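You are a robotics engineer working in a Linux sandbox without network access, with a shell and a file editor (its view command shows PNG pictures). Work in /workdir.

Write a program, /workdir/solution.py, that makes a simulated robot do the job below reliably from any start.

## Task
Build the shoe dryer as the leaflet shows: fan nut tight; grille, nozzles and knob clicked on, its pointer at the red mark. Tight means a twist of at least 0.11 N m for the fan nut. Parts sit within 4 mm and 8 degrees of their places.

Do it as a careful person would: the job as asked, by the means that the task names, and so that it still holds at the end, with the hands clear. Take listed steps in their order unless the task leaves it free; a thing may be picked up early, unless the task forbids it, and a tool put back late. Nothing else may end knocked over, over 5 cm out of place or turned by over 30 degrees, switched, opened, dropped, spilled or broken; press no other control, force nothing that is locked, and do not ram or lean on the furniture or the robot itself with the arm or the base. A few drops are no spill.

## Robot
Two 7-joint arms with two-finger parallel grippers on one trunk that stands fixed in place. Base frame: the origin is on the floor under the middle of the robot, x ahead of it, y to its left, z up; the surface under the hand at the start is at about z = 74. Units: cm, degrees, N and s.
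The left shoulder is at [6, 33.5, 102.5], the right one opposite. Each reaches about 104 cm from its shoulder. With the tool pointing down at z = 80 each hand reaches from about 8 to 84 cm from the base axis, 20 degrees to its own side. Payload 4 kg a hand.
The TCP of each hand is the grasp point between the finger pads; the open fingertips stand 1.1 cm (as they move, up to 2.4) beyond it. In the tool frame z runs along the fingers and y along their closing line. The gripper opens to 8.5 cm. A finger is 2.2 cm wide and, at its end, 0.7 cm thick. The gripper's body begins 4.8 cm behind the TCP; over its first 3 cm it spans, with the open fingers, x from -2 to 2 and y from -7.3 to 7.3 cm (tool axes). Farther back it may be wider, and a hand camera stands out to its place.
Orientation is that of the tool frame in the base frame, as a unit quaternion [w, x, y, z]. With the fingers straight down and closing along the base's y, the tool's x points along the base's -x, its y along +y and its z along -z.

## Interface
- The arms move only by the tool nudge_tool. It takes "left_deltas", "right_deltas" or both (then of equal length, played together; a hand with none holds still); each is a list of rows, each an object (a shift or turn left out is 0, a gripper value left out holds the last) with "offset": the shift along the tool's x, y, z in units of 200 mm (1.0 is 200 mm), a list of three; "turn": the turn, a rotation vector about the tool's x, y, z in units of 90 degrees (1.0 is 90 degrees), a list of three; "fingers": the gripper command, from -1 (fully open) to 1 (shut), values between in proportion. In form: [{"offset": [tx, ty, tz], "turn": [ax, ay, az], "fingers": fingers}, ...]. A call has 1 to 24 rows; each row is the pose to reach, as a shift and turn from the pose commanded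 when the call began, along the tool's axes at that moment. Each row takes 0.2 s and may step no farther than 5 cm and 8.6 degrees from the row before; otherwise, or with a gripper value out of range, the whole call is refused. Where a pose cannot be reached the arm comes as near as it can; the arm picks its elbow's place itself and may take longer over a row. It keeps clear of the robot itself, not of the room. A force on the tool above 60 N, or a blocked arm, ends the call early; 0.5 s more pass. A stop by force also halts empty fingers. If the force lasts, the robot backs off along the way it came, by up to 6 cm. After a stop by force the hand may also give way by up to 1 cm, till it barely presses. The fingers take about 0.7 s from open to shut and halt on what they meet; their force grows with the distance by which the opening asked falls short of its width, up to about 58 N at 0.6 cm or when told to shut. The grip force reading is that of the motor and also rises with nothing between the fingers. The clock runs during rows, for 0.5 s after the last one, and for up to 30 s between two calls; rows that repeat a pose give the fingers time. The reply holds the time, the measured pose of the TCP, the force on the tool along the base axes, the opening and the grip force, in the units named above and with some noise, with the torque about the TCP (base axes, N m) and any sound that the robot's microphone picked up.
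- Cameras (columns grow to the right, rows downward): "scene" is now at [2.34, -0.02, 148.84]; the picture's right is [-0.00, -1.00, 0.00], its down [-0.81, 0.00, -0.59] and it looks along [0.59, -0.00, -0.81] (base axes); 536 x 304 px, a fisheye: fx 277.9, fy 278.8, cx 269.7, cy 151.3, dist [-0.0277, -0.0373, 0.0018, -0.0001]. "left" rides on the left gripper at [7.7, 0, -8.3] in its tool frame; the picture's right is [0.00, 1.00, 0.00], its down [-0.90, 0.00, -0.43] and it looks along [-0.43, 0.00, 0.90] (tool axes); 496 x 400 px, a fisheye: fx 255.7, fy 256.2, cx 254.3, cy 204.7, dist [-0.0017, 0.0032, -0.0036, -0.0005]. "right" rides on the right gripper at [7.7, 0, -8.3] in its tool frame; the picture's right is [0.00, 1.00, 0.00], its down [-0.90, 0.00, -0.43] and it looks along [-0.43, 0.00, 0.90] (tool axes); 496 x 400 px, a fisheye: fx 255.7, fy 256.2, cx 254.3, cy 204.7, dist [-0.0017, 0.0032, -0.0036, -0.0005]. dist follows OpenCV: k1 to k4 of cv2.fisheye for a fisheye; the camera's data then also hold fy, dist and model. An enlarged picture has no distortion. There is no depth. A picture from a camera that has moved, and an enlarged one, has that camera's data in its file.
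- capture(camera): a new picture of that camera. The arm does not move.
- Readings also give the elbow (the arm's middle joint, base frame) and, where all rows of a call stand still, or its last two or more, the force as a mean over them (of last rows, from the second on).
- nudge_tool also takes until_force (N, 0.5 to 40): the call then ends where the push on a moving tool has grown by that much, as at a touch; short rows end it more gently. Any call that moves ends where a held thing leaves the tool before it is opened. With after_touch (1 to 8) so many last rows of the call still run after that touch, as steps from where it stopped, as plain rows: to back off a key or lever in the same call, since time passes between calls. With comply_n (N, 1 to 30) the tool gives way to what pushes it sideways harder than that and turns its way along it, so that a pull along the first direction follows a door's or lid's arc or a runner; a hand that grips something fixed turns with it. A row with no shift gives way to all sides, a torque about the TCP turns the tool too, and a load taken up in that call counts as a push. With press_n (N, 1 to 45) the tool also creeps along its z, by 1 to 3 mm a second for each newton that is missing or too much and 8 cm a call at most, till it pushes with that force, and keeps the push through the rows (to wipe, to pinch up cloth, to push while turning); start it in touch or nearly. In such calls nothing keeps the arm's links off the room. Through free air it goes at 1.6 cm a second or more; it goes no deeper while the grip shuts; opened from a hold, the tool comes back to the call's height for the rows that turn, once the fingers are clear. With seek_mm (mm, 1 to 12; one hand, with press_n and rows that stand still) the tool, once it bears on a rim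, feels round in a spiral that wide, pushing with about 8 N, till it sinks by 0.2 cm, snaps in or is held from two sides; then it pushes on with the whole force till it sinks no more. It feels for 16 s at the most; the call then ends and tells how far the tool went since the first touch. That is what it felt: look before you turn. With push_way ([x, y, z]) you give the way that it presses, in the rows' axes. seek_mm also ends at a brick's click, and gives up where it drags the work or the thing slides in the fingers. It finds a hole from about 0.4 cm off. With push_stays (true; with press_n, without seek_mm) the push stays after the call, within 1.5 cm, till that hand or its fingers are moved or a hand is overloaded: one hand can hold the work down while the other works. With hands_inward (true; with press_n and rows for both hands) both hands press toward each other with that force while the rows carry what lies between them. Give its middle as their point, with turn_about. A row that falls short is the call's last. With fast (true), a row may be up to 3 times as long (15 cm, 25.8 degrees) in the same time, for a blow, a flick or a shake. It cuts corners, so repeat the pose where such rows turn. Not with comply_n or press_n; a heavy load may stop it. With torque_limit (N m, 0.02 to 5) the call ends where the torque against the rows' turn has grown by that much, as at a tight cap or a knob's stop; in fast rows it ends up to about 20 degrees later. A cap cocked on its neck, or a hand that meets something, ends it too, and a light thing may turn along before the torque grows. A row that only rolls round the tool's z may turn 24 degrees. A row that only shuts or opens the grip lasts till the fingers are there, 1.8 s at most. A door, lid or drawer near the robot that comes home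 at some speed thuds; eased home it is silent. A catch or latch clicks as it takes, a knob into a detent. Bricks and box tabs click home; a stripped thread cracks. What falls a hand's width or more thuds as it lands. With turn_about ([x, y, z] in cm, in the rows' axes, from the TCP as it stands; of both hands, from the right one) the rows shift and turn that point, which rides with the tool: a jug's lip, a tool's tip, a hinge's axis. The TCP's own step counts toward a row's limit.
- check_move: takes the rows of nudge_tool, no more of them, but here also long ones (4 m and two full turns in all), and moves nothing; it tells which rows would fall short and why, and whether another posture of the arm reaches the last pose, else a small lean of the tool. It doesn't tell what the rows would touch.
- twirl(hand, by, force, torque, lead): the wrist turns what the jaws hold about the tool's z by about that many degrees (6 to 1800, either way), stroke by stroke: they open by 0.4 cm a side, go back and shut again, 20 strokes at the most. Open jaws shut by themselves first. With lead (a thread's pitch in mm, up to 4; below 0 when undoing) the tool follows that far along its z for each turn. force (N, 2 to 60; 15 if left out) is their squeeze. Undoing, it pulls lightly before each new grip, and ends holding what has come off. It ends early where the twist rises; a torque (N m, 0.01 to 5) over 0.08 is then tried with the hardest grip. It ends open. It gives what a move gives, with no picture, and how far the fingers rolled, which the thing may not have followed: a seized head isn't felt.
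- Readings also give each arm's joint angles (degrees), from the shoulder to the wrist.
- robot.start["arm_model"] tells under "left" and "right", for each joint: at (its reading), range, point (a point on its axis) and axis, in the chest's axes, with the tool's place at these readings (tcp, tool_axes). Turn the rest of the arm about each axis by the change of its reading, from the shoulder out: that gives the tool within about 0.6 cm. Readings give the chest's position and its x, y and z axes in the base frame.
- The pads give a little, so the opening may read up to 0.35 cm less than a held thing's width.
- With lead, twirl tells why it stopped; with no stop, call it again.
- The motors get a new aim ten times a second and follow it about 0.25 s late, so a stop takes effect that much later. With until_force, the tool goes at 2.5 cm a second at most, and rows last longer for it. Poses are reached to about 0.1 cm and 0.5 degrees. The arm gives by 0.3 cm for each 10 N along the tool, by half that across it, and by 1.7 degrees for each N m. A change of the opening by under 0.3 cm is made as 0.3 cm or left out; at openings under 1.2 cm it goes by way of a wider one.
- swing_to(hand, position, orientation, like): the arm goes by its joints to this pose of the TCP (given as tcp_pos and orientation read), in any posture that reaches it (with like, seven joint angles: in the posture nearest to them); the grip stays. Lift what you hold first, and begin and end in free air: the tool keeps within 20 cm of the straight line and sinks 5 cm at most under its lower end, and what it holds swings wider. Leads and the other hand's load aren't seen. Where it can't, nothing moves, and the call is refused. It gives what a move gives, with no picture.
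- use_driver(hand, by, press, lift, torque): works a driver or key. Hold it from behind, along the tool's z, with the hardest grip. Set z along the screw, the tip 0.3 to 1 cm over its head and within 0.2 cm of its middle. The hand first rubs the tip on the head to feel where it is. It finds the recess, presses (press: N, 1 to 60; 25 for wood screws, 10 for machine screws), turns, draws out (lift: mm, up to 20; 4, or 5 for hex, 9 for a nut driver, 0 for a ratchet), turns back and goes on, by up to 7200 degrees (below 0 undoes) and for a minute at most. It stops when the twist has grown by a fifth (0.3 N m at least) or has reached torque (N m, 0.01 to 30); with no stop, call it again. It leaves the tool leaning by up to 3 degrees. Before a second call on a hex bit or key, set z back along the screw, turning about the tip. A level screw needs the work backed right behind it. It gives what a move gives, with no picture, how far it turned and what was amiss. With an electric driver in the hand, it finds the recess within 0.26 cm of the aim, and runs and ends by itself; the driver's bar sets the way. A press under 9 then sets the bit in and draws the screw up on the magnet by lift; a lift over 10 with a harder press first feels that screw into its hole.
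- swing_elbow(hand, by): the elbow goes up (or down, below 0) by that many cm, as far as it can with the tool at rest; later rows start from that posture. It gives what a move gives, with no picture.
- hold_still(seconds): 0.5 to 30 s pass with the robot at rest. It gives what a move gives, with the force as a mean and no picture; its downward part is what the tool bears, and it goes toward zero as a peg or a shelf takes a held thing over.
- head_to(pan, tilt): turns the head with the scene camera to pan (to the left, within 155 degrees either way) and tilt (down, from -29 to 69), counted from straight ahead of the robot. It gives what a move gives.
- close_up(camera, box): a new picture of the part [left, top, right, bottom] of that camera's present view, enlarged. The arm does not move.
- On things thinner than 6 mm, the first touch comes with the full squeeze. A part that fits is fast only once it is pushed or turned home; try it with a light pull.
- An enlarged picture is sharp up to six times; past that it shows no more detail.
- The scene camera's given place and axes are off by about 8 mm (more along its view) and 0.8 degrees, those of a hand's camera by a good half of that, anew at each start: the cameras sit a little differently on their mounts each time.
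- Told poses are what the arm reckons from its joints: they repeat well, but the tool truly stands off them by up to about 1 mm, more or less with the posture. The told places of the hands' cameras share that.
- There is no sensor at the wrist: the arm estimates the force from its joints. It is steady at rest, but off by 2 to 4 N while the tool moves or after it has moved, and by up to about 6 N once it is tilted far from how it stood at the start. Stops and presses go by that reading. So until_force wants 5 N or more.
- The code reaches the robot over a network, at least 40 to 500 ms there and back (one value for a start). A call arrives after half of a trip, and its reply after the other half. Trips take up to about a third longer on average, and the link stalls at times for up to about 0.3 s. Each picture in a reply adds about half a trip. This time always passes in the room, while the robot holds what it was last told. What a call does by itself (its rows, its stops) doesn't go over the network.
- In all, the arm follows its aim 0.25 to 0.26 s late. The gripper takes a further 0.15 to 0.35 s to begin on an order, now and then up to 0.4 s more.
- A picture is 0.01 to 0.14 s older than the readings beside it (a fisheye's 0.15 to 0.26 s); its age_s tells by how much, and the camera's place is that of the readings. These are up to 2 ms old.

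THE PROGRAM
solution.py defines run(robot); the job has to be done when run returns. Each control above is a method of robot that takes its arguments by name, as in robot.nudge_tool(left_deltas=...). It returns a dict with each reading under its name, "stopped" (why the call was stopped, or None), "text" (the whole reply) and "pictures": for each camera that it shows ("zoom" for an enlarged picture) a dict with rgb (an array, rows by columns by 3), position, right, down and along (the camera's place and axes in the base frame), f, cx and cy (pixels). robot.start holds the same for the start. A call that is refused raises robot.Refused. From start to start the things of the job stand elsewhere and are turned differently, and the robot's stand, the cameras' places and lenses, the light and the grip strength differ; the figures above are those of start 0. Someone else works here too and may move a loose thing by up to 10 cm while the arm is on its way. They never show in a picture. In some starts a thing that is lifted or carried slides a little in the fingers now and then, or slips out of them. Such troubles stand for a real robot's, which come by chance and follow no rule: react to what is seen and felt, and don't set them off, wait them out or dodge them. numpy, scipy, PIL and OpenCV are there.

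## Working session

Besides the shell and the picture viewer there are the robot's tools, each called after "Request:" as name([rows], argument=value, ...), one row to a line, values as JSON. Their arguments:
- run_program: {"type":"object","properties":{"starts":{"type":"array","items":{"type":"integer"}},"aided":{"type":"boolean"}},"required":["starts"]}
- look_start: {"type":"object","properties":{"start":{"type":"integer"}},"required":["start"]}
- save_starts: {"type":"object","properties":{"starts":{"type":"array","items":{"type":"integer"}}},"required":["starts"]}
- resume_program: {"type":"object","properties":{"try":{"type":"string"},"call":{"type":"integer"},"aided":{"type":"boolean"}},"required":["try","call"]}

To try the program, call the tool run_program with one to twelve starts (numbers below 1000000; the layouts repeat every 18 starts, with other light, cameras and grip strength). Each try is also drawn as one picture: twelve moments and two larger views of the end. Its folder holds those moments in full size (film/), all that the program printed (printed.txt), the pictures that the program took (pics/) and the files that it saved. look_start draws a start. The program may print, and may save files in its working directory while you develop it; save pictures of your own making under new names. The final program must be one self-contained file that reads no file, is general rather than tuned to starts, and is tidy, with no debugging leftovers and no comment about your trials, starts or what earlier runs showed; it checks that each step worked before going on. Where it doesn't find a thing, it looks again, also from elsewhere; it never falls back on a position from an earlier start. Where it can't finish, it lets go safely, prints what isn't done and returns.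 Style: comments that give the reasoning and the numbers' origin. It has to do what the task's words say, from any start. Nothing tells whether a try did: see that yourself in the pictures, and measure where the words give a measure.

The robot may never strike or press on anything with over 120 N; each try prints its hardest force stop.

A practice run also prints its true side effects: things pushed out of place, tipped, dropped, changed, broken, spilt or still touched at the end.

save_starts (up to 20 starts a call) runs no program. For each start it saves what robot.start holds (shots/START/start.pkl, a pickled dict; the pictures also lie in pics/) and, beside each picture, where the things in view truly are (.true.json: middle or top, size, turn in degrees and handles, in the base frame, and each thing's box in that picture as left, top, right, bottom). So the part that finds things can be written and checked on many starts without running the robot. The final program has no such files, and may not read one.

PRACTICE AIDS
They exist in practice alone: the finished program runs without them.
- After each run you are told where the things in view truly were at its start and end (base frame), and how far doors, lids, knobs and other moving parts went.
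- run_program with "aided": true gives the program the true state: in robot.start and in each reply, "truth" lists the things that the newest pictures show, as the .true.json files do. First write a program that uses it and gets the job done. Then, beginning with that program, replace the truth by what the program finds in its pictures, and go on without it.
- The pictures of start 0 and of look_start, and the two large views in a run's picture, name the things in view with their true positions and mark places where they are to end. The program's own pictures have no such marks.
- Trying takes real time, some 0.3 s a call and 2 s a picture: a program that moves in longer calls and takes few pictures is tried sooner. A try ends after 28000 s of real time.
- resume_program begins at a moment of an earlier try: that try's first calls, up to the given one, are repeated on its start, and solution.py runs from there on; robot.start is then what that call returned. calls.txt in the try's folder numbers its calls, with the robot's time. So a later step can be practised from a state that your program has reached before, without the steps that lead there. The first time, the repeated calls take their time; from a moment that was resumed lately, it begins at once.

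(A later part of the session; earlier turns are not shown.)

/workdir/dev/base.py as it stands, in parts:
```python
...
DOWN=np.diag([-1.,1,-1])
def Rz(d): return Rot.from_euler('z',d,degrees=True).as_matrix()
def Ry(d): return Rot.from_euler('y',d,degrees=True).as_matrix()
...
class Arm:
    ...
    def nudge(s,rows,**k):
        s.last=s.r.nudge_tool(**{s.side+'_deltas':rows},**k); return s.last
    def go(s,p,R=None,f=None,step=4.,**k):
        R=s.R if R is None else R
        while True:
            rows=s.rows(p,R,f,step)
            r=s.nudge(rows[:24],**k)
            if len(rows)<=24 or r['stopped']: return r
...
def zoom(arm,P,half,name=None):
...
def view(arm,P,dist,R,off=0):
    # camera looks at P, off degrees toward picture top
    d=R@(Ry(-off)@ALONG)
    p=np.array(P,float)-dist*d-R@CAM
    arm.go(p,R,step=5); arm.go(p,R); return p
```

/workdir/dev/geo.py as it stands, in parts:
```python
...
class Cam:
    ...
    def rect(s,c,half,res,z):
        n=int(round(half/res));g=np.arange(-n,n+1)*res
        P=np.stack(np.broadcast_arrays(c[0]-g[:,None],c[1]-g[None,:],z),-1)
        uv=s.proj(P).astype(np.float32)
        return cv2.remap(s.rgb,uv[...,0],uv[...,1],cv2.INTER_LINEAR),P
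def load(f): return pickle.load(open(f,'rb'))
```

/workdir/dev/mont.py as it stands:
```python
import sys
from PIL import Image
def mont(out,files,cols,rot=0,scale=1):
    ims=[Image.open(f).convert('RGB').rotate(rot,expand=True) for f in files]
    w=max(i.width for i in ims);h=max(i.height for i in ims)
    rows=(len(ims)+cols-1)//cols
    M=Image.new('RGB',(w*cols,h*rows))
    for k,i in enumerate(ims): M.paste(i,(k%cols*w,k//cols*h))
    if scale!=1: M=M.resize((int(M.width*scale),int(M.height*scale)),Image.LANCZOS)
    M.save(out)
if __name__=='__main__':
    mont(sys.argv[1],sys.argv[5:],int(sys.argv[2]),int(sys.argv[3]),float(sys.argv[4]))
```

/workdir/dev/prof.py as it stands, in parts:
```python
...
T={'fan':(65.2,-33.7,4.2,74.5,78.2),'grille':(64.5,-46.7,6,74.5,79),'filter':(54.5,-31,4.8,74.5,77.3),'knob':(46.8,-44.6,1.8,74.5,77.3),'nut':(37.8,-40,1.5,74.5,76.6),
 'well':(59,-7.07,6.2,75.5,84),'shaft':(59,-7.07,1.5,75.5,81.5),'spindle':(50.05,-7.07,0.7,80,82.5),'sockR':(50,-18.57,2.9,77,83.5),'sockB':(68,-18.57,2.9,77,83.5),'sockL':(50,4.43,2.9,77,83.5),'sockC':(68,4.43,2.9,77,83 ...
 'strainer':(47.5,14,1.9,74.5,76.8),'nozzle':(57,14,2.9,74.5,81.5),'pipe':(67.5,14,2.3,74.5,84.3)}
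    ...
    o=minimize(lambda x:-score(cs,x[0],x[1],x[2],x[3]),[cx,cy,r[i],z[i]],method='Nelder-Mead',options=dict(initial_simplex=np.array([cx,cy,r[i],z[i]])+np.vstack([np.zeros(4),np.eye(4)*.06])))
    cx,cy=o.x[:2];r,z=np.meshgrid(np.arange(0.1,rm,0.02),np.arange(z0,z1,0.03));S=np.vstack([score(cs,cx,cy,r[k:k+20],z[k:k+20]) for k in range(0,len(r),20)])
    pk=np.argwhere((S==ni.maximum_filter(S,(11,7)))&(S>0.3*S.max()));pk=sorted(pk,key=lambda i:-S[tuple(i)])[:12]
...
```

View /workdir/pics/a.png

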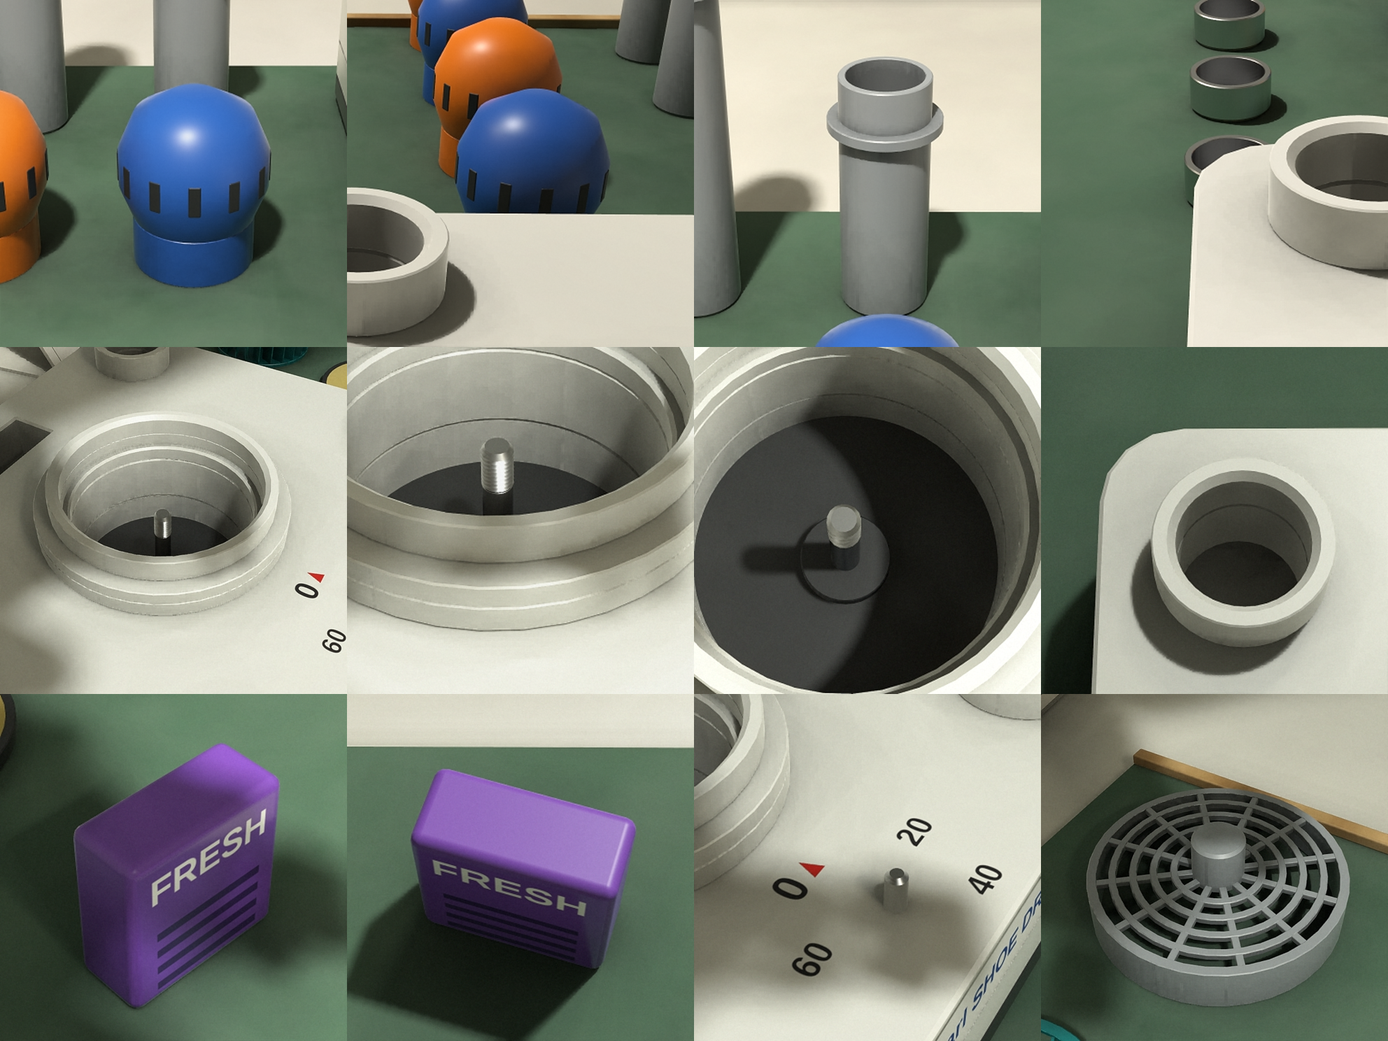

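```bash
cd /workdir; cat dev/base.py > solution.py; cat >> solution.py <<'E'
def short(r,side):
    return ' '.join(f"{k[len(side)+1:]}={r[k]}" for k in r if k.startswith(side+'_') and 'joint' not in k and 'elbow' not in k)+' | '+str(r['stopped'])+' | '+' / '.join(l for l in r['text'].split('\n') if not l.startswith(('left','right','chest','head')))
def run(robot):
    L=Arm(robot,'left');A=Arm(robot,'right')
    r=robot.check_move(left_deltas=[{'offset':[-1.2,-1.6,1]}]); print(r.keys(),r['text'])
    r=robot.check_move(left_deltas=[{'offset':[-.2,-.2,0.2]}]); print(r['text'])
    L.go([40,20,110],Rz(45)@DOWN)
    # right hand as the subject, left as the viewer
    A.go([40,-8,95],DOWN);A.go([40,-8,95],DOWN)
    R=Rz(-90)@Ry(-55)@DOWN
    R=Rz(90)@Ry(64)@DOWN
    view(L,[40,-8,100],45,R);print(L.p,L.last['left_joint angles'])
    zoom(L,[39,-8,101],13,'grip_side')
    for w in (8.5,5.5,3.2,0):
        A.go([40,-8,95],Rz(-90)@DOWN,f=1-2*w/8.5);A.nudge([{}]*5);A.go([40,-8,95],Rz(-90)@DOWN);print(w,short(A.last,'right'))
        zoom(L,[40,-8,99],11,f'grip_front_{w}')
    L.go([40,30,110],Rz(90)@DOWN)
    for w in (8.5,7,5.5,4,3.2,2.2,1.2,0):
        A.go([40.5,-8,79],Rz(-90)@DOWN,f=1-2*w/8.5);A.nudge([{}]*5)
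        r=A.nudge([{'offset':[0,0,0.01*i]} for i in range(1,21)],until_force=6);print(w,short(r,'right'))
        if w==8.5:
            r=A.nudge([{}]*3);print(w,short(r,'right'))
E
```

```text
(no output)
```

Request:
run_program(starts=[0])

```text
start 0: the program ran to its end; ended at 74 s after 50 calls; force stops 0; side effects: none; picture: runs/008_start0/film.png
truly, at the start (base frame, cm): fan wheel middle [65.2, -33.7, 76.3], turned -180.0 degrees; dust filter middle [54.5, -31.0, 75.9], turned -90.0 degrees; scent cartridge middle [41.8, -28.1, 77.4], turned 73.0 degrees; lint strainer middle [47.5, 14.0, 75.6], turned -90.0 degrees; long air pipe middle [67.5, 35.0, 81.9], turned -90.0 degrees; lint strainer middle [47.5, 21.0, 75.6], turned -90.0 degrees; long air pipe middle [67.5, 21.0, 81.9], turned -90.0 degrees; lint strainer middle [47.5, 28.0, 75.6], turned -90.0 degrees; short air pipe middle [67.5, 14.0, 79.4], turned -90.0 degrees; lint strainer middle [47.5, 35.0, 75.6], turned -90.0 degrees; short air pipe middle [67.5, 28.0, 79.4], turned -90.0 degrees; fan nut middle [37.8, -40.0, 75.5], turned -140.0 degrees; fan grille middle [64.5, -46.7, 76.7], turned -111.0 degrees; timer knob middle [46.8, -44.6, 75.9], turned 7.0 degrees; blue shoe nozzle middle [57.0, 14.0, 78.0], turned -90.0 degrees; blue shoe nozzle middle [57.0, 29.0, 78.0], turned -90.0 degrees
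truly, at the end (base frame, cm): fan wheel middle [65.2, -33.7, 76.3], turned -180.0 degrees; dust filter middle [54.5, -31.0, 75.9], turned -90.0 degrees; scent cartridge middle [41.8, -28.1, 77.4], turned 73.0 degrees; lint strainer middle [47.5, 14.0, 75.6], turned -90.0 degrees; long air pipe middle [67.5, 35.0, 81.9], turned -90.0 degrees; lint strainer middle [47.5, 21.0, 75.6], turned -90.0 degrees; long air pipe middle [67.5, 21.0, 81.9], turned -90.0 degrees; lint strainer middle [47.5, 28.0, 75.6], turned -90.0 degrees; short air pipe middle [67.5, 14.0, 79.4], turned -90.0 degrees; lint strainer middle [47.5, 35.0, 75.6], turned -90.0 degrees; short air pipe middle [67.5, 28.0, 79.4], turned -90.0 degrees; fan nut middle [37.8, -40.0, 75.5], turned -140.0 degrees; fan grille middle [64.5, -46.7, 76.7], turned -111.0 degrees; timer knob middle [46.8, -44.6, 75.9], turned 7.0 degrees; blue shoe nozzle middle [57.0, 14.0, 78.0], turned -90.0 degrees; blue shoe nozzle middle [57.0, 29.0, 78.0], turned -90.0 degrees
n=[-0.001, 0.708, 0.707, -0.001] contact_force=[0.4, 1.2, 2.0] moment=[-0.22, -0.03, -0.19] grip_width=4.03 grasp_force=0.1 | stopped in row 12 (right hand): the force on the tool changed by as much as was asked; the commanded pose now lies on the row's line, as far along as the tool got | clock: 51.6 / stopped in row 12 (right hand): the force on the tool changed by as much as was asked; the commanded pose now lies on the row's line, as far along as the tool got
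3.2 tcp_pos=[40.5, -8.08, 77.21] orientation=[0.003, 0.708, 0.706, 0.002] contact_force=[-0.2, -1.1, 2.5] moment=[0.08, 0.01, -0.19] grip_width=3.33 grasp_force=0.6 | stopped in row 12 (right hand): the force on the tool changed by as much as was asked; the commanded pose now lies on the row's line, as far along as the tool got | clock: 57.4 / stopped in row 12 (right hand): the force on the tool changed by as much as was asked; the commanded pose now lies on the row's line, as far along as the tool got
2.2 tcp_pos=[40.48, -7.94, 77.27] orientation=[-0.001, 0.704, 0.71, -0.001] contact_force=[-0.7, -0.9, 1.8] moment=[0.01, 0.03, -0.15] grip_width=2.24 grasp_force=0.0 | stopped in row 11 (right hand): the force on the tool changed by as much as was asked; the commanded pose now lies on the row's line, as far along as the tool got | clock: 63.0 / stopped in row 11 (right hand): the force on the tool changed by as much as was asked; the commanded pose now lies on the row's line, as far along as the tool got
1.2 tcp_pos=[40.52, -7.99, 77.29] orientation=[-0.001, 0.707, 0.707, -0.001] contact_force=[0.1, -0.5, 3.0] moment=[-0.01, 0.14, -0.2] grip_width=1.25 grasp_force=0.1 | stopped in row 11 (right hand): the force on the tool changed by as much as was asked; the commanded pose now lies on the row's line, as far along as the tool got | clock: 68.7 / stopped in row 11 (right hand): the force on the tool changed by as much as was asked; the commanded pose now lies on the row's line, as far along as the tool got
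0 tcp_pos=[40.5, -7.98, 77.64] orientation=[0.0, 0.707, 0.707, 0.001] contact_force=[0.5, 0.0, 0.2] moment=[-0.23, 0.11, 0.02] grip_width=0.0 grasp_force=43.6 | stopped in row 8 (right hand): the force on the tool changed by as much as was asked; the commanded pose now lies on the row's line, as far along as the tool got | clock: 73.8 / stopped in row 8 (right hand): the force on the tool changed by as much as was asked; the commanded pose now lies on the row's line, as far along as the tool got
```

```bash
cd /workdir; D=runs/008_start0; cut -c1-200 $D/printed.txt | head -22; python3 dev/mont.py pics/a.png 3 0 0.9 $D/grip_side.png $D/grip_front_{8.5,5.5,3.2,0}.png
```

```text
dict_keys(['stopped', 'text', 'left hand would fall short', 'pictures']) left hand would fall short: row 1 (row 1: joint 4 at its end (1 is at the shoulder); short by 10.5 cm and 0.0 degrees; no clear
every row is in reach
[ 39.99  15.97 124.62] [-34.3, 7.4, -19.1, 93.9, -58.7, 98.2, 106.5]
8.5 tcp_pos=[39.99, -7.99, 95.06] orientation=[-0.002, 0.708, 0.706, 0.003] contact_force=[-0.8, 1.0, 0.7] moment=[-0.24, -0.15, -0.35] grip_width=8.53 grasp_force=0.0 | None | clock: 13.9
5.5 tcp_pos=[40.0, -8.0, 94.96] orientation=[0.002, 0.705, 0.709, -0.001] contact_force=[-0.2, 0.5, 1.1] moment=[0.02, -0.1, -0.2] grip_width=5.51 grasp_force=0.0 | None | clock: 17.6
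3.2 tcp_pos=[40.0, -8.0, 94.96] orientation=[-0.002, 0.708, 0.706, 0.002] contact_force=[0.0, 1.1, -0.6] moment=[-0.18, 0.04, -0.1] grip_width=3.25 grasp_force=0.1 | None | clock: 21.3
0 tcp_pos=[39.97, -7.99, 95.04] orientation=[-0.002, 0.707, 0.707, 0.0] contact_force=[0.3, 0.6, -0.6] moment=[-0.17, 0.08, -0.12] grip_width=0.0 grasp_force=43.2 | None | clock: 25.0
8.5 tcp_pos=[40.43, -7.96, 77.44] orientation=[0.001, 0.707, 0.707, 0.001] contact_force=[-0.2, -1.5, 0.3] moment=[0.24, 0.02, -0.1] grip_width=8.53 grasp_force=0.1 | stopped in row 10 (right hand): t
8.5 tcp_pos=[40.43, -7.96, 77.45] orientation=[0.001, 0.707, 0.707, 0.001] contact_force=[-0.7, -1.2, 0.5] mean force=[-0.43, -1.32, 0.59] moment=[0.24, -0.02, -0.13] grip_width=8.53 grasp_force=0.2 |
7 tcp_pos=[40.55, -8.06, 77.69] orientation=[-0.001, 0.708, 0.707, -0.001] contact_force=[-0.3, 0.6, 1.1] moment=[-0.12, -0.04, -0.14] grip_width=6.99 grasp_force=0.1 | stopped in row 9 (right hand): 
5.5 tcp_pos=[40.46, -7.96, 76.89] orientation=[-0.001, 0.708, 0.707, -0.001] contact_force=[-1.1, 0.9, 0.0] moment=[-0.18, -0.16, -0.21] grip_width=5.51 grasp_force=0.1 | stopped in row 13 (right hand
4 tcp_pos=[40.6, -7.97, 77.11] orientation=[-0.001, 0.708, 0.707, -0.001] contact_force=[0.4, 1.2, 2.0] moment=[-0.22, -0.03, -0.19] grip_width=4.03 grasp_force=0.1 | stopped in row 12 (right hand): t
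3.2 tcp_pos=[40.5, -8.08, 77.21] orientation=[0.003, 0.708, 0.706, 0.002] contact_force=[-0.2, -1.1, 2.5] moment=[0.08, 0.01, -0.19] grip_width=3.33 grasp_force=0.6 | stopped in row 12 (right hand): t
2.2 tcp_pos=[40.48, -7.94, 77.27] orientation=[-0.001, 0.704, 0.71, -0.001] contact_force=[-0.7, -0.9, 1.8] moment=[0.01, 0.03, -0.15] grip_width=2.24 grasp_force=0.0 | stopped in row 11 (right hand):
1.2 tcp_pos=[40.52, -7.99, 77.29] orientation=[-0.001, 0.707, 0.707, -0.001] contact_force=[0.1, -0.5, 3.0] moment=[-0.01, 0.14, -0.2] grip_width=1.25 grasp_force=0.1 | stopped in row 11 (right hand):
0 tcp_pos=[40.5, -7.98, 77.64] orientation=[0.0, 0.707, 0.707, 0.001] contact_force=[0.5, 0.0, 0.2] moment=[-0.23, 0.11, 0.02] grip_width=0.0 grasp_force=43.6 | stopped in row 8 (right hand): the forc
```

View /workdir/pics/a.png

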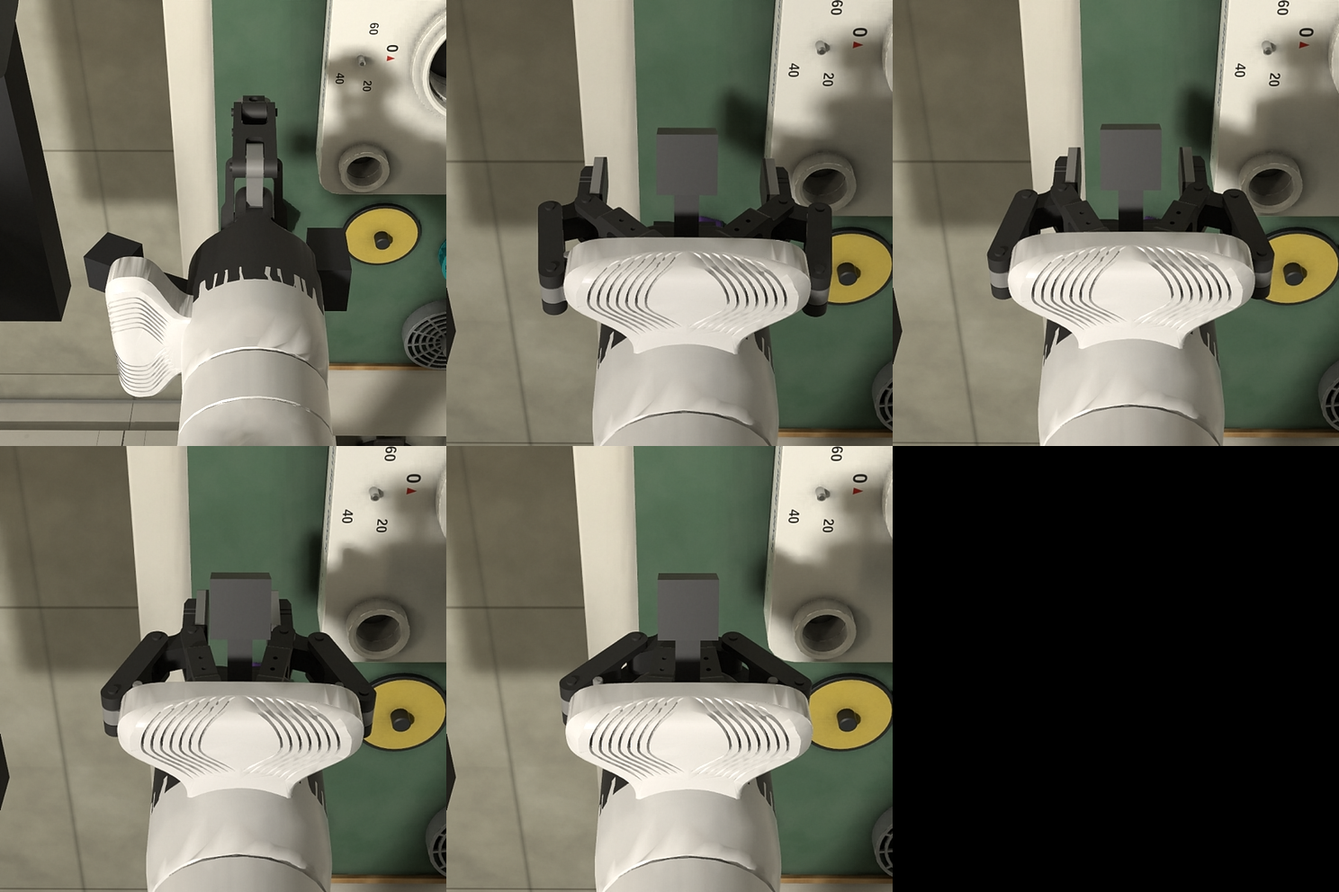

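```bash
cd /workdir/dev; cat > t1.py <<'E'
from geo import *
corr={s:np.load(f'corr0_{s}.npy') for s in('left','right')}
def C(f):
    p=load(f);return Cam(p,corr[p['side']])
ims=[]
def grid(im,P,c,step=1):
    im=im.copy();res=P[0,0,0]-P[1,0,0]
    for k in np.arange(-20,21,step):
        i=int(round((P[0,0,0]-(c[0]+k))/res));j=int(round((P[0,0,1]-(c[1]+k))/res))
        if 0<=i<len(im): im[i,::4]=(255,0,0)
        if 0<=j<len(im): im[::4,j]=(255,0,0)
    return im
for f,c,h,z in [('005_start0/slot_a',(69,-7),4,80.5),('007_start0/slot_1',(69,-7),4,80.5),('007_start0/well_1',(59,-7),6,83.0),('005_start0/sockL_a',(49,5),4,80.5)]:
    im,P=C(f'../runs/{f}.pkl').rect(c,h,h/300,z);ims.append(grid(im,P,c))
cv2.imwrite('../pics/a.png',np.vstack([np.hstack(ims[:2]),np.hstack(ims[2:])])[...,::-1])
E
python3 t1.py; sed -i "s/'well':(59,-7.07,6.2,75.5,84)/'well':(59,-7.07,6.2,80,84)/; s/r,z=np.meshgrid(np.arange(0.1,rm,0.02)/r,z=np.meshgrid(np.arange(3.8 if n=='well' else 0.1,rm,0.02)/" prof.py; python3 prof.py well
```

```text
well 5 centre 59.03 -7.04 (r4.38 z82.61 0.49) (r4.08 z81.53 0.48) (r4.06 z81.14 0.47) (r4.00 z80.60 0.43) (r4.42 z81.11 0.37) (r4.46 z80.84 0.36) (r4.30 z80.93 0.36) (r4.20 z80.27 0.36) (r4.34 z81.38 0.35) (r4.40 z80.12 0.32) (r4.92 z82.76 0.31) (r4.50 z80.00 0.31)
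```

View /workdir/pics/a.png

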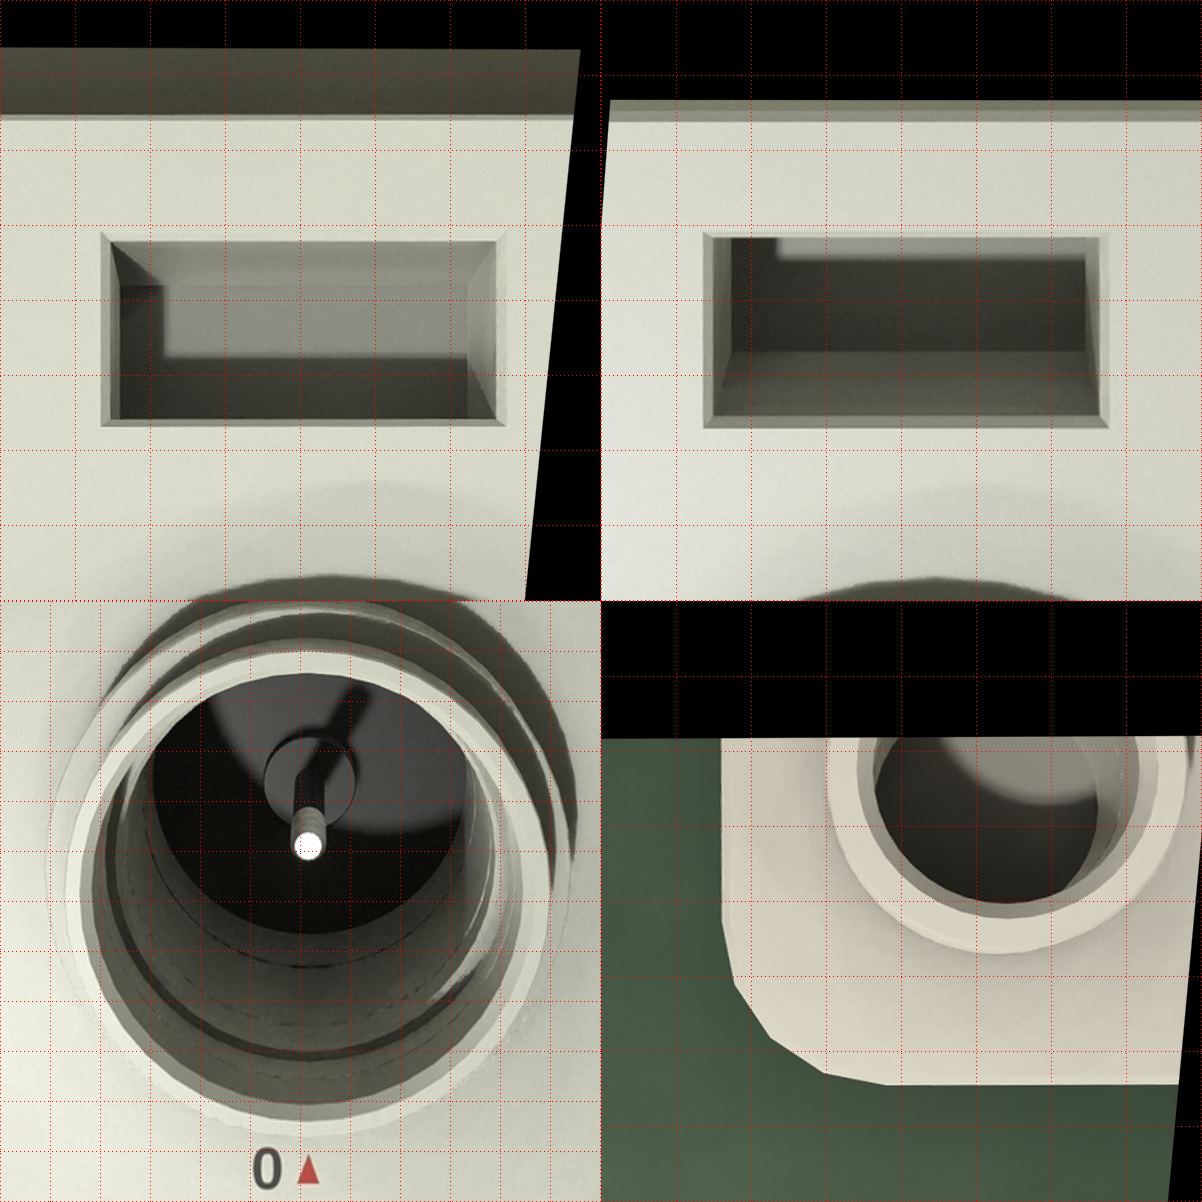

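```bash
mkdir -p /workdir/dev/src; cd /workdir/dev; cat > aid_head.py <<'E'
import numpy as np, cv2, pickle
from scipy.spatial.transform import Rotation
UP=np.array([0.,0,1])
def rot(axis,deg): return Rotation.from_euler(axis,deg,degrees=True).as_matrix()
def tool_axes(yaw,tilt=0.): return rot('z',yaw)@rot('y',tilt)@np.diag([-1.,1,-1])
def tip_reach(w): return 1.1+np.sqrt(5.7**2-(w/2-0.5)**2)-4.37
class Hand:
    def __init__(s,robot,side):
        s.robot,s.side,s.sign=robot,side,1 if side=='left' else -1
        s.shoulder=np.array([6,33.5*s.sign,102.5]);s.state=robot.start
    def read(s,n): return s.state[f'{s.side}_{n}']
    @property
    def p(s): return np.array(s.read('tcp_pos'),float)
    @property
    def R(s):
        w,x,y,z=s.read('orientation');return Rotation.from_quat([x,y,z,w]).as_matrix()
    def az(s,p): return np.degrees(np.arctan2(p[1]-s.shoulder[1],p[0]-s.shoulder[0]))
    def yaw(s,p,R):
        y=np.degrees(np.arctan2(-R[0,1],R[1,1]));a=s.az(p)
        return a+s.sign*((s.sign*(y-a)+35)%360-35)
    def reach(s,p,R): return np.linalg.norm(p-30.95*R[:,2]-s.shoulder)
    def nudge(s,rows,**k):
        s.state=s.robot.nudge_tool(**{s.side+'_deltas':rows},**k);return s.state
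    def move(s,*way,step=3.5,rest=2,**k):
        p,R=s.p,s.R;path=[];p0,R0=p,R
        for q,S in way:
            q=np.array(q,float);S=R if S is None else S
            y0,y1=s.yaw(p,R),s.yaw(q,S);Q0,Q1=rot('z',-y0)@R,rot('z',-y1)@S
            rv=Rotation.from_matrix(Q1@Q0.T).as_rotvec()
            n=int(np.ceil(max(np.linalg.norm(q-p)/step,np.hypot(y1-y0,np.degrees(np.linalg.norm(rv)))/8,1e-3)))
            for t in np.arange(1,n+1)/n:
                path.append((p+t*(q-p),rot('z',y0+t*(y1-y0))@Rotation.from_rotvec(t*rv).as_matrix()@Q0))
            p,R=q,S
        path+=[path[-1]]*rest
        while path:
            part,path=path[:21],path[21:]
            r=s.nudge([{'offset':list(R0.T@(q-p0)/20),'turn':list(Rotation.from_matrix(R0.T@S).as_rotvec(degrees=True)/90)} for q,S in part],**k)
            if r['stopped']: break
            p0,R0=part[-1]
        return r
    def grip(s,w):
        return s.nudge([{'fingers':float(np.clip(1-2*w/8.5,-1,1))}]*3)
def short(r,side):
    return f"t={r['clock']} "+' '.join(f"{k[len(side)+1:]}={r[k]}" for k in r if k.startswith(side+'_') and not any(x in k for x in('joint','elbow','orient','moment')))+' | '+' / '.join(l for l in r['text'].split('\n') if not l.startswith(('left_','right_','chest','head','clock','left joints','right joints')))
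E
cat > aid_run.py <<'E'
K={ # height, grip dia, depth, entry, seat (bottom height relative to the plate), open
'fan wheel':(2.8,2.2,1.3,2.4,-3.6,3.4),'fan nut':(1.3,2.3,0.9,2.4,-0.8,4),'dust filter':(2.0,1.6,1.0,2.4,0.7,3.5),'fan grille':(3.7,2.2,1.3,2.4,1.0,4),
'timer knob':(2.0,3.0,1.4,1.1,0,4.8),'scent cartridge':(5.0,5.0,1.6,0,-2.5,6.8),'lint strainer':(1.5,3.2,0.7,1.5,0.85,4.8),
'short air pipe':(9,3.2,1.2,1.5,-1.5,5),'long air pipe':(14,3.2,1.2,1.5,-1.5,5),'blue shoe nozzle':(6.2,5.1,4.0,0,-1.5,6.8),'orange':(6.2,5.1,4.0,0,-1.5,6.8)}
def run(robot):
    H={s:Hand(robot,s) for s in('left','right')}
    T=list(robot.start['truth'])
    blue=min((t for t in T if t['name']=='blue shoe nozzle'),key=lambda t:t['centre'][1])['centre']
    B=np.array([blue[0]+2,blue[1]-21,80.5])
    def park(h): h.move(([*h.p[:2],max(h.p[2],106)],None),([30,h.sign*48,110],tool_axes(h.sign*30)))
    park(H['left']);park(H['right'])
    def truth(h,name,near):
        r=robot.capture(camera=h.side);c=[t for t in r['truth'] if t['name']==name]
        if not c: return None
        return min(c,key=lambda t:np.linalg.norm(np.array(t['centre'])-near))
    def inhand(h,name,tag):
        t=truth(h,name,h.p)
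        if t: print('   ',tag,'in hand',(h.R.T@(np.array(t['centre'])-h.p)).round(2),'tilt',t['tilt'],'yaw',t['yaw'],'w',h.read('grip_width'),'t',h.state['clock'])
        return t
    def do(h,name,c,target,top=None,safe=86):
        ht,dia,depth,entry,seat,op=K[name]
        if top is not None: entry,seat=top,top-1.5
        print('==',name,c,target.round(1))
        c=np.array(c,float);yaw=h.az(c)+h.sign*90;pyaw=h.az(target)+h.sign*90;tilt=0
        if name=='lint strainer': yaw=h.az(c)+h.sign*10;pyaw=h.az(target)+h.sign*10
        if 'pipe' in name or dia==5.1: yaw=90
        if name=='scent cartridge': pyaw=180
        for tl in (10,20,28):
            if h.reach(target+UP*(entry+1+ht-depth+2.3),tool_axes(pyaw,tilt))>71.5:
                tilt=tl
                if name!='scent cartridge': pyaw=h.az(target)+180;yaw=h.az(c)+180
        if tilt>15 and 'pipe' in name: depth=0.9
        if tilt>5 and 'strainer' in name: depth=0.5
        h.move(([*h.p[:2],max(h.p[2],98)],None),([*c[:2],max(c[2]+12,96)],tool_axes(yaw,tilt)));h.grip(op)
        t=truth(h,name,c)
        if t:
            if np.linalg.norm(np.array(t['centre'])-c)>0.3: print('    MOVED to',t['centre'],t['tilt'],'t',h.state['clock'])
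            c=np.array(t['centre'],float)
            if t['tilt']>10: print('    tilted; skip');return False
            if name=='scent cartridge': yaw=t['yaw']
            if name=='timer knob':
                yaw=h.az(c)+h.sign*150;d=(-(t['yaw']+90)+180)%360-180;yaw-=d/2;pyaw=yaw+d
        R=tool_axes(yaw,tilt);g=c+UP*(ht/2-depth)-R[:,2]*tip_reach(dia)
        h.move((g+UP*(depth+2),R));h.move((g+UP*(depth+1),R))
        t=truth(h,name,c)
        if t and np.linalg.norm(np.array(t['centre'])-c)>0.3: print('    MOVED late to',t['centre'],t['tilt']);return do(h,name,t['centre'],target,top,safe)
        r=h.move((g,R),step=0.5,until_force=10)
        if r['stopped']: print('    descent',short(r,h.side))
        r=h.grip(0);print('    grip',short(r,h.side));inhand(h,name,'gripped')
        off=g[2]-(c[2]-ht/2)
        r=h.move((h.p+UP*2.5,None),step=1)
        if r['stopped']: print('    lift',short(r,h.side))
        inhand(h,name,'lifted')
        S=tool_axes(pyaw,tilt);z=max(safe,B[2]+entry+1.5)+off
        goal=target+UP*(ht-depth)-S[:,2]*tip_reach(dia)
        r=h.move(([*h.p[:2],z],None),([*goal[:2],z],S),(goal+UP*(entry+0.8),S))
        if r['stopped']: print('    carry',short(r,h.side))
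        t=inhand(h,name,'hover')
        if h.read('grip_width')<dia-0.6 or (t and np.linalg.norm(np.array(t['centre'])-h.p)>12):
            robot.hold_still(seconds=3);print('    DROPPED',truth(h,name,h.p));h.grip(4);h.move((h.p+UP*8,None));return False
        if name=='fan nut': entry=0.1
        h.move((goal+UP*(entry+0.6),S))
        r=h.move((goal+UP*(seat-(0.6 if name!='lint strainer' else 0)),S),step=0.3,until_force=10,rest=0)
        print('    down: bottom at',round(h.p[2]-goal[2],2),short(r,h.side))
        way={} if tilt==0 else {'push_way':list(h.R.T@-UP)}
        if name=='fan nut':
            for i in range(6):
                h.state=r=robot.twirl(hand=h.side,by=1800,force=30,torque=0.15,lead=1.25);print('    twirl: bottom at',round(h.p[2]-goal[2],2),short(r,h.side));inhand(h,name,'tw')
                if 'twist' in r['text'] or 'tight' in r['text']: break
        elif name!='lint strainer':
            r=h.nudge([{}]*12,press_n=45 if name in('fan grille','timer knob') or top else 15,**way);print('    press: bottom at',round(h.p[2]-goal[2],2),short(r,h.side))
            inhand(h,name,'pressed')
        h.grip(dia+0.9);h.move((h.p+UP*7,None))
        t=truth(h,name,target)
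        if t: print('    END',(np.array(t['centre'])-target-UP*ht/2).round(2),'tilt',t['tilt'],'yaw',t['yaw'])
        return True
    def of(n): return sorted([t['centre'] for t in T if t['name']==n],key=lambda c:c[1])
    r=robot.head_to(pan=0,tilt=52);T=robot.capture(camera='scene')['truth']
    h=H['right']
    for n,o in (('fan wheel',0),('fan nut',0),('dust filter',0),('fan grille',0),('timer knob',-9.8),('scent cartridge',9.6)):
        do(h,n,of(n)[0],B+[o,0,0],safe=84.5 if o==0 else 88)
    park(h);h=H['left']
    S=[B+[a*8.4,b*10.8,0] for a,b in((1,-1),(1,1),(-1,-1),(-1,1))]
    for c,s in zip(of('lint strainer'),S): do(h,'lint strainer',c,s,safe=88)
    for c,s in zip(of('long air pipe'),S[:2]): do(h,'long air pipe',c,s,safe=90)
    for c,s in zip(of('short air pipe'),S[2:]): do(h,'short air pipe',c,s,safe=90)
    for c,s in zip(of('blue shoe nozzle'),S[:2]): do(h,'blue shoe nozzle',c,s,top=12.6,safe=95)
    for c,s in zip(of('blue shoe nozzle'),S[2:]): do(h,'orange',np.array(c)+[0,7.5,0],s,top=7.6,safe=92)
    park(h)
E
cat aid_head.py aid_run.py > ../solution.py
```

```text
(no output)
```

Request:
run_program(starts=[0], aided=true)

```text
start 0: the program ran to its end; ended at 701 s after 378 calls; force stops 2, the hardest at 63 N; side effects: none; picture: runs/009_start0/film.png
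truly, at the start (base frame, cm): fan wheel middle [65.2, -33.7, 76.3], turned -180.0 degrees; dust filter middle [54.5, -31.0, 75.9], turned -90.0 degrees; scent cartridge middle [41.8, -28.1, 77.4], turned 73.0 degrees; lint strainer middle [47.5, 14.0, 75.6], turned -90.0 degrees; long air pipe middle [67.5, 35.0, 81.9], turned -90.0 degrees; lint strainer middle [47.5, 21.0, 75.6], turned -90.0 degrees; long air pipe middle [67.5, 21.0, 81.9], turned -90.0 degrees; lint strainer middle [47.5, 28.0, 75.6], turned -90.0 degrees; short air pipe middle [67.5, 14.0, 79.4], turned -90.0 degrees; lint strainer middle [47.5, 35.0, 75.6], turned -90.0 degrees; short air pipe middle [67.5, 28.0, 79.4], turned -90.0 degrees; fan nut middle [37.8, -40.0, 75.5], turned -140.0 degrees; fan grille middle [64.5, -46.7, 76.7], turned -111.0 degrees; timer knob middle [46.8, -44.6, 75.9], turned 7.0 degrees; blue shoe nozzle middle [57.0, 14.0, 78.0], turned -90.0 degrees; blue shoe nozzle middle [57.0, 29.0, 78.0], turned -90.0 degrees
truly, at the end (base frame, cm): dust filter middle [59.1, -7.0, 82.0], turned -68.0 degrees; scent cartridge middle [68.7, -6.6, 82.9], turned -179.0 degrees; lint strainer middle [67.6, -17.8, 81.8], turned -89.0 degrees; long air pipe middle [67.5, 3.9, 86.4], turned -116.0 degrees; long air pipe middle [101.5, -2.5, 75.8], turned 173.0 degrees; lint strainer middle [54.5, 0.1, 81.1], turned 87.0 degrees; short air pipe middle [86.0, -19.0, 75.8], turned -82.0 degrees; short air pipe middle [50.6, 3.9, 83.9], turned -124.0 degrees; fan grille middle [59.1, -7.0, 83.6], turned -72.0 degrees; timer knob middle [49.3, -7.0, 81.5], turned -94.0 degrees; blue shoe nozzle middle [65.8, -13.1, 83.5], turned -120.0 degrees; blue shoe nozzle middle [67.9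, 4.6, 95.7], turned -103.0 degrees; orange shoe nozzle middle [50.6, 3.9, 90.0], turned -124.0 degrees; orange shoe nozzle middle [36.1, 3.3, 77.2], turned 28.0 degrees; dryer base middle [59.1, -7.0, 78.8], turned -90.0 degrees; green work board middle [55.0, -7.0, 74.7], turned -90.0 degrees
.7, -1.2, 0.6] mean force=[-0.7, -1.18, 0.53] grip_width=5.04 grasp_force=57.3 | stops so far: 3, the hardest at 63 N
    gripped in hand [0.07 0.04 1.2 ] tilt 0 yaw -90.0 w 5.04 t 623.4
    lifted in hand [0.05 0.01 1.2 ] tilt 0 yaw -90.0 w 5.04 t 625.1
    hover in hand [0.08 0.04 1.19] tilt 3 yaw -110.0 w 5.04 t 628.5
    down: bottom at 13.72 t=632.0 tcp_pos=[67.42, 4.76, 98.44] contact_force=[-0.5, -1.3, -1.4] grip_width=5.04 grasp_force=56.9 | stops so far: 3, the hardest at 63 N / stopped in row 7 (left hand): the force on the tool changed by as much as was asked (hand on the other arm); the commanded pose now lies on the row's line, as far along as the tool got
    press: bottom at 11.3 t=635.0 tcp_pos=[67.71, 4.62, 96.02] contact_force=[-0.5, -0.4, 32.8] mean force=[0.39, -0.24, 24.21] grip_width=5.12 grasp_force=57.8 | stops so far: 3, the hardest at 63 N
    pressed in hand [0.36 0.01 0.42] tilt 17 yaw -103.0 w 5.12 t 635.0
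    END [ 0.5  0.8 12.1] tilt 17 yaw -103.0
== orange [57.  21.5 78. ] [ 50.6 -17.8  80.5]
    grip t=651.6 tcp_pos=[57.04, 21.55, 79.22] contact_force=[-1.0, -0.2, 2.1] mean force=[-1.25, -0.17, 0.74] grip_width=5.07 grasp_force=56.1 | stops so far: 3, the hardest at 63 N
    down: bottom at 11.52 t=660.2 tcp_pos=[53.29, -1.16, 96.27] contact_force=[0.5, -0.5, -0.1] grip_width=5.07 grasp_force=56.7 | left hand out of reach, approached as far as the arm can: row 2 (row 2: the arm would meet the other arm; short by 0.6 cm and 1.0 degrees) / stops so far: 3, the hardest at 63 N
    press: bottom at 7.77 t=663.1 tcp_pos=[53.29, -1.18, 92.52] contact_force=[-10.5, 7.2, 41.3] mean force=[-4.56, 2.23, 16.4] grip_width=5.07 grasp_force=56.7 | stops so far: 3, the hardest at 63 N
== orange [57.  36.5 78. ] [50.6  3.8 80.5]
    grip t=679.7 tcp_pos=[57.02, 36.52, 79.16] contact_force=[1.2, -1.7, 2.6] mean force=[0.86, -1.55, 1.95] grip_width=5.07 grasp_force=57.2 | stops so far: 3, the hardest at 63 N
    down: bottom at 7.17 t=688.7 tcp_pos=[50.68, 3.79, 91.92] contact_force=[-0.9, -1.0, -2.7] grip_width=5.07 grasp_force=57.6 | stops so far: 3, the hardest at 63 N / stopped in row 7 (left hand): the force on the tool changed by as much as was asked; the commanded pose now lies on the row's line, as far along as the tool got
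    press: bottom at 6.31 t=691.7 tcp_pos=[50.72, 3.55, 91.06] contact_force=[-2.5, 2.3, 44.5] mean force=[-2.62, 1.53, 32.54] grip_width=5.07 grasp_force=57.3 | heard: snap / stops so far: 3, the hardest at 63 N
```

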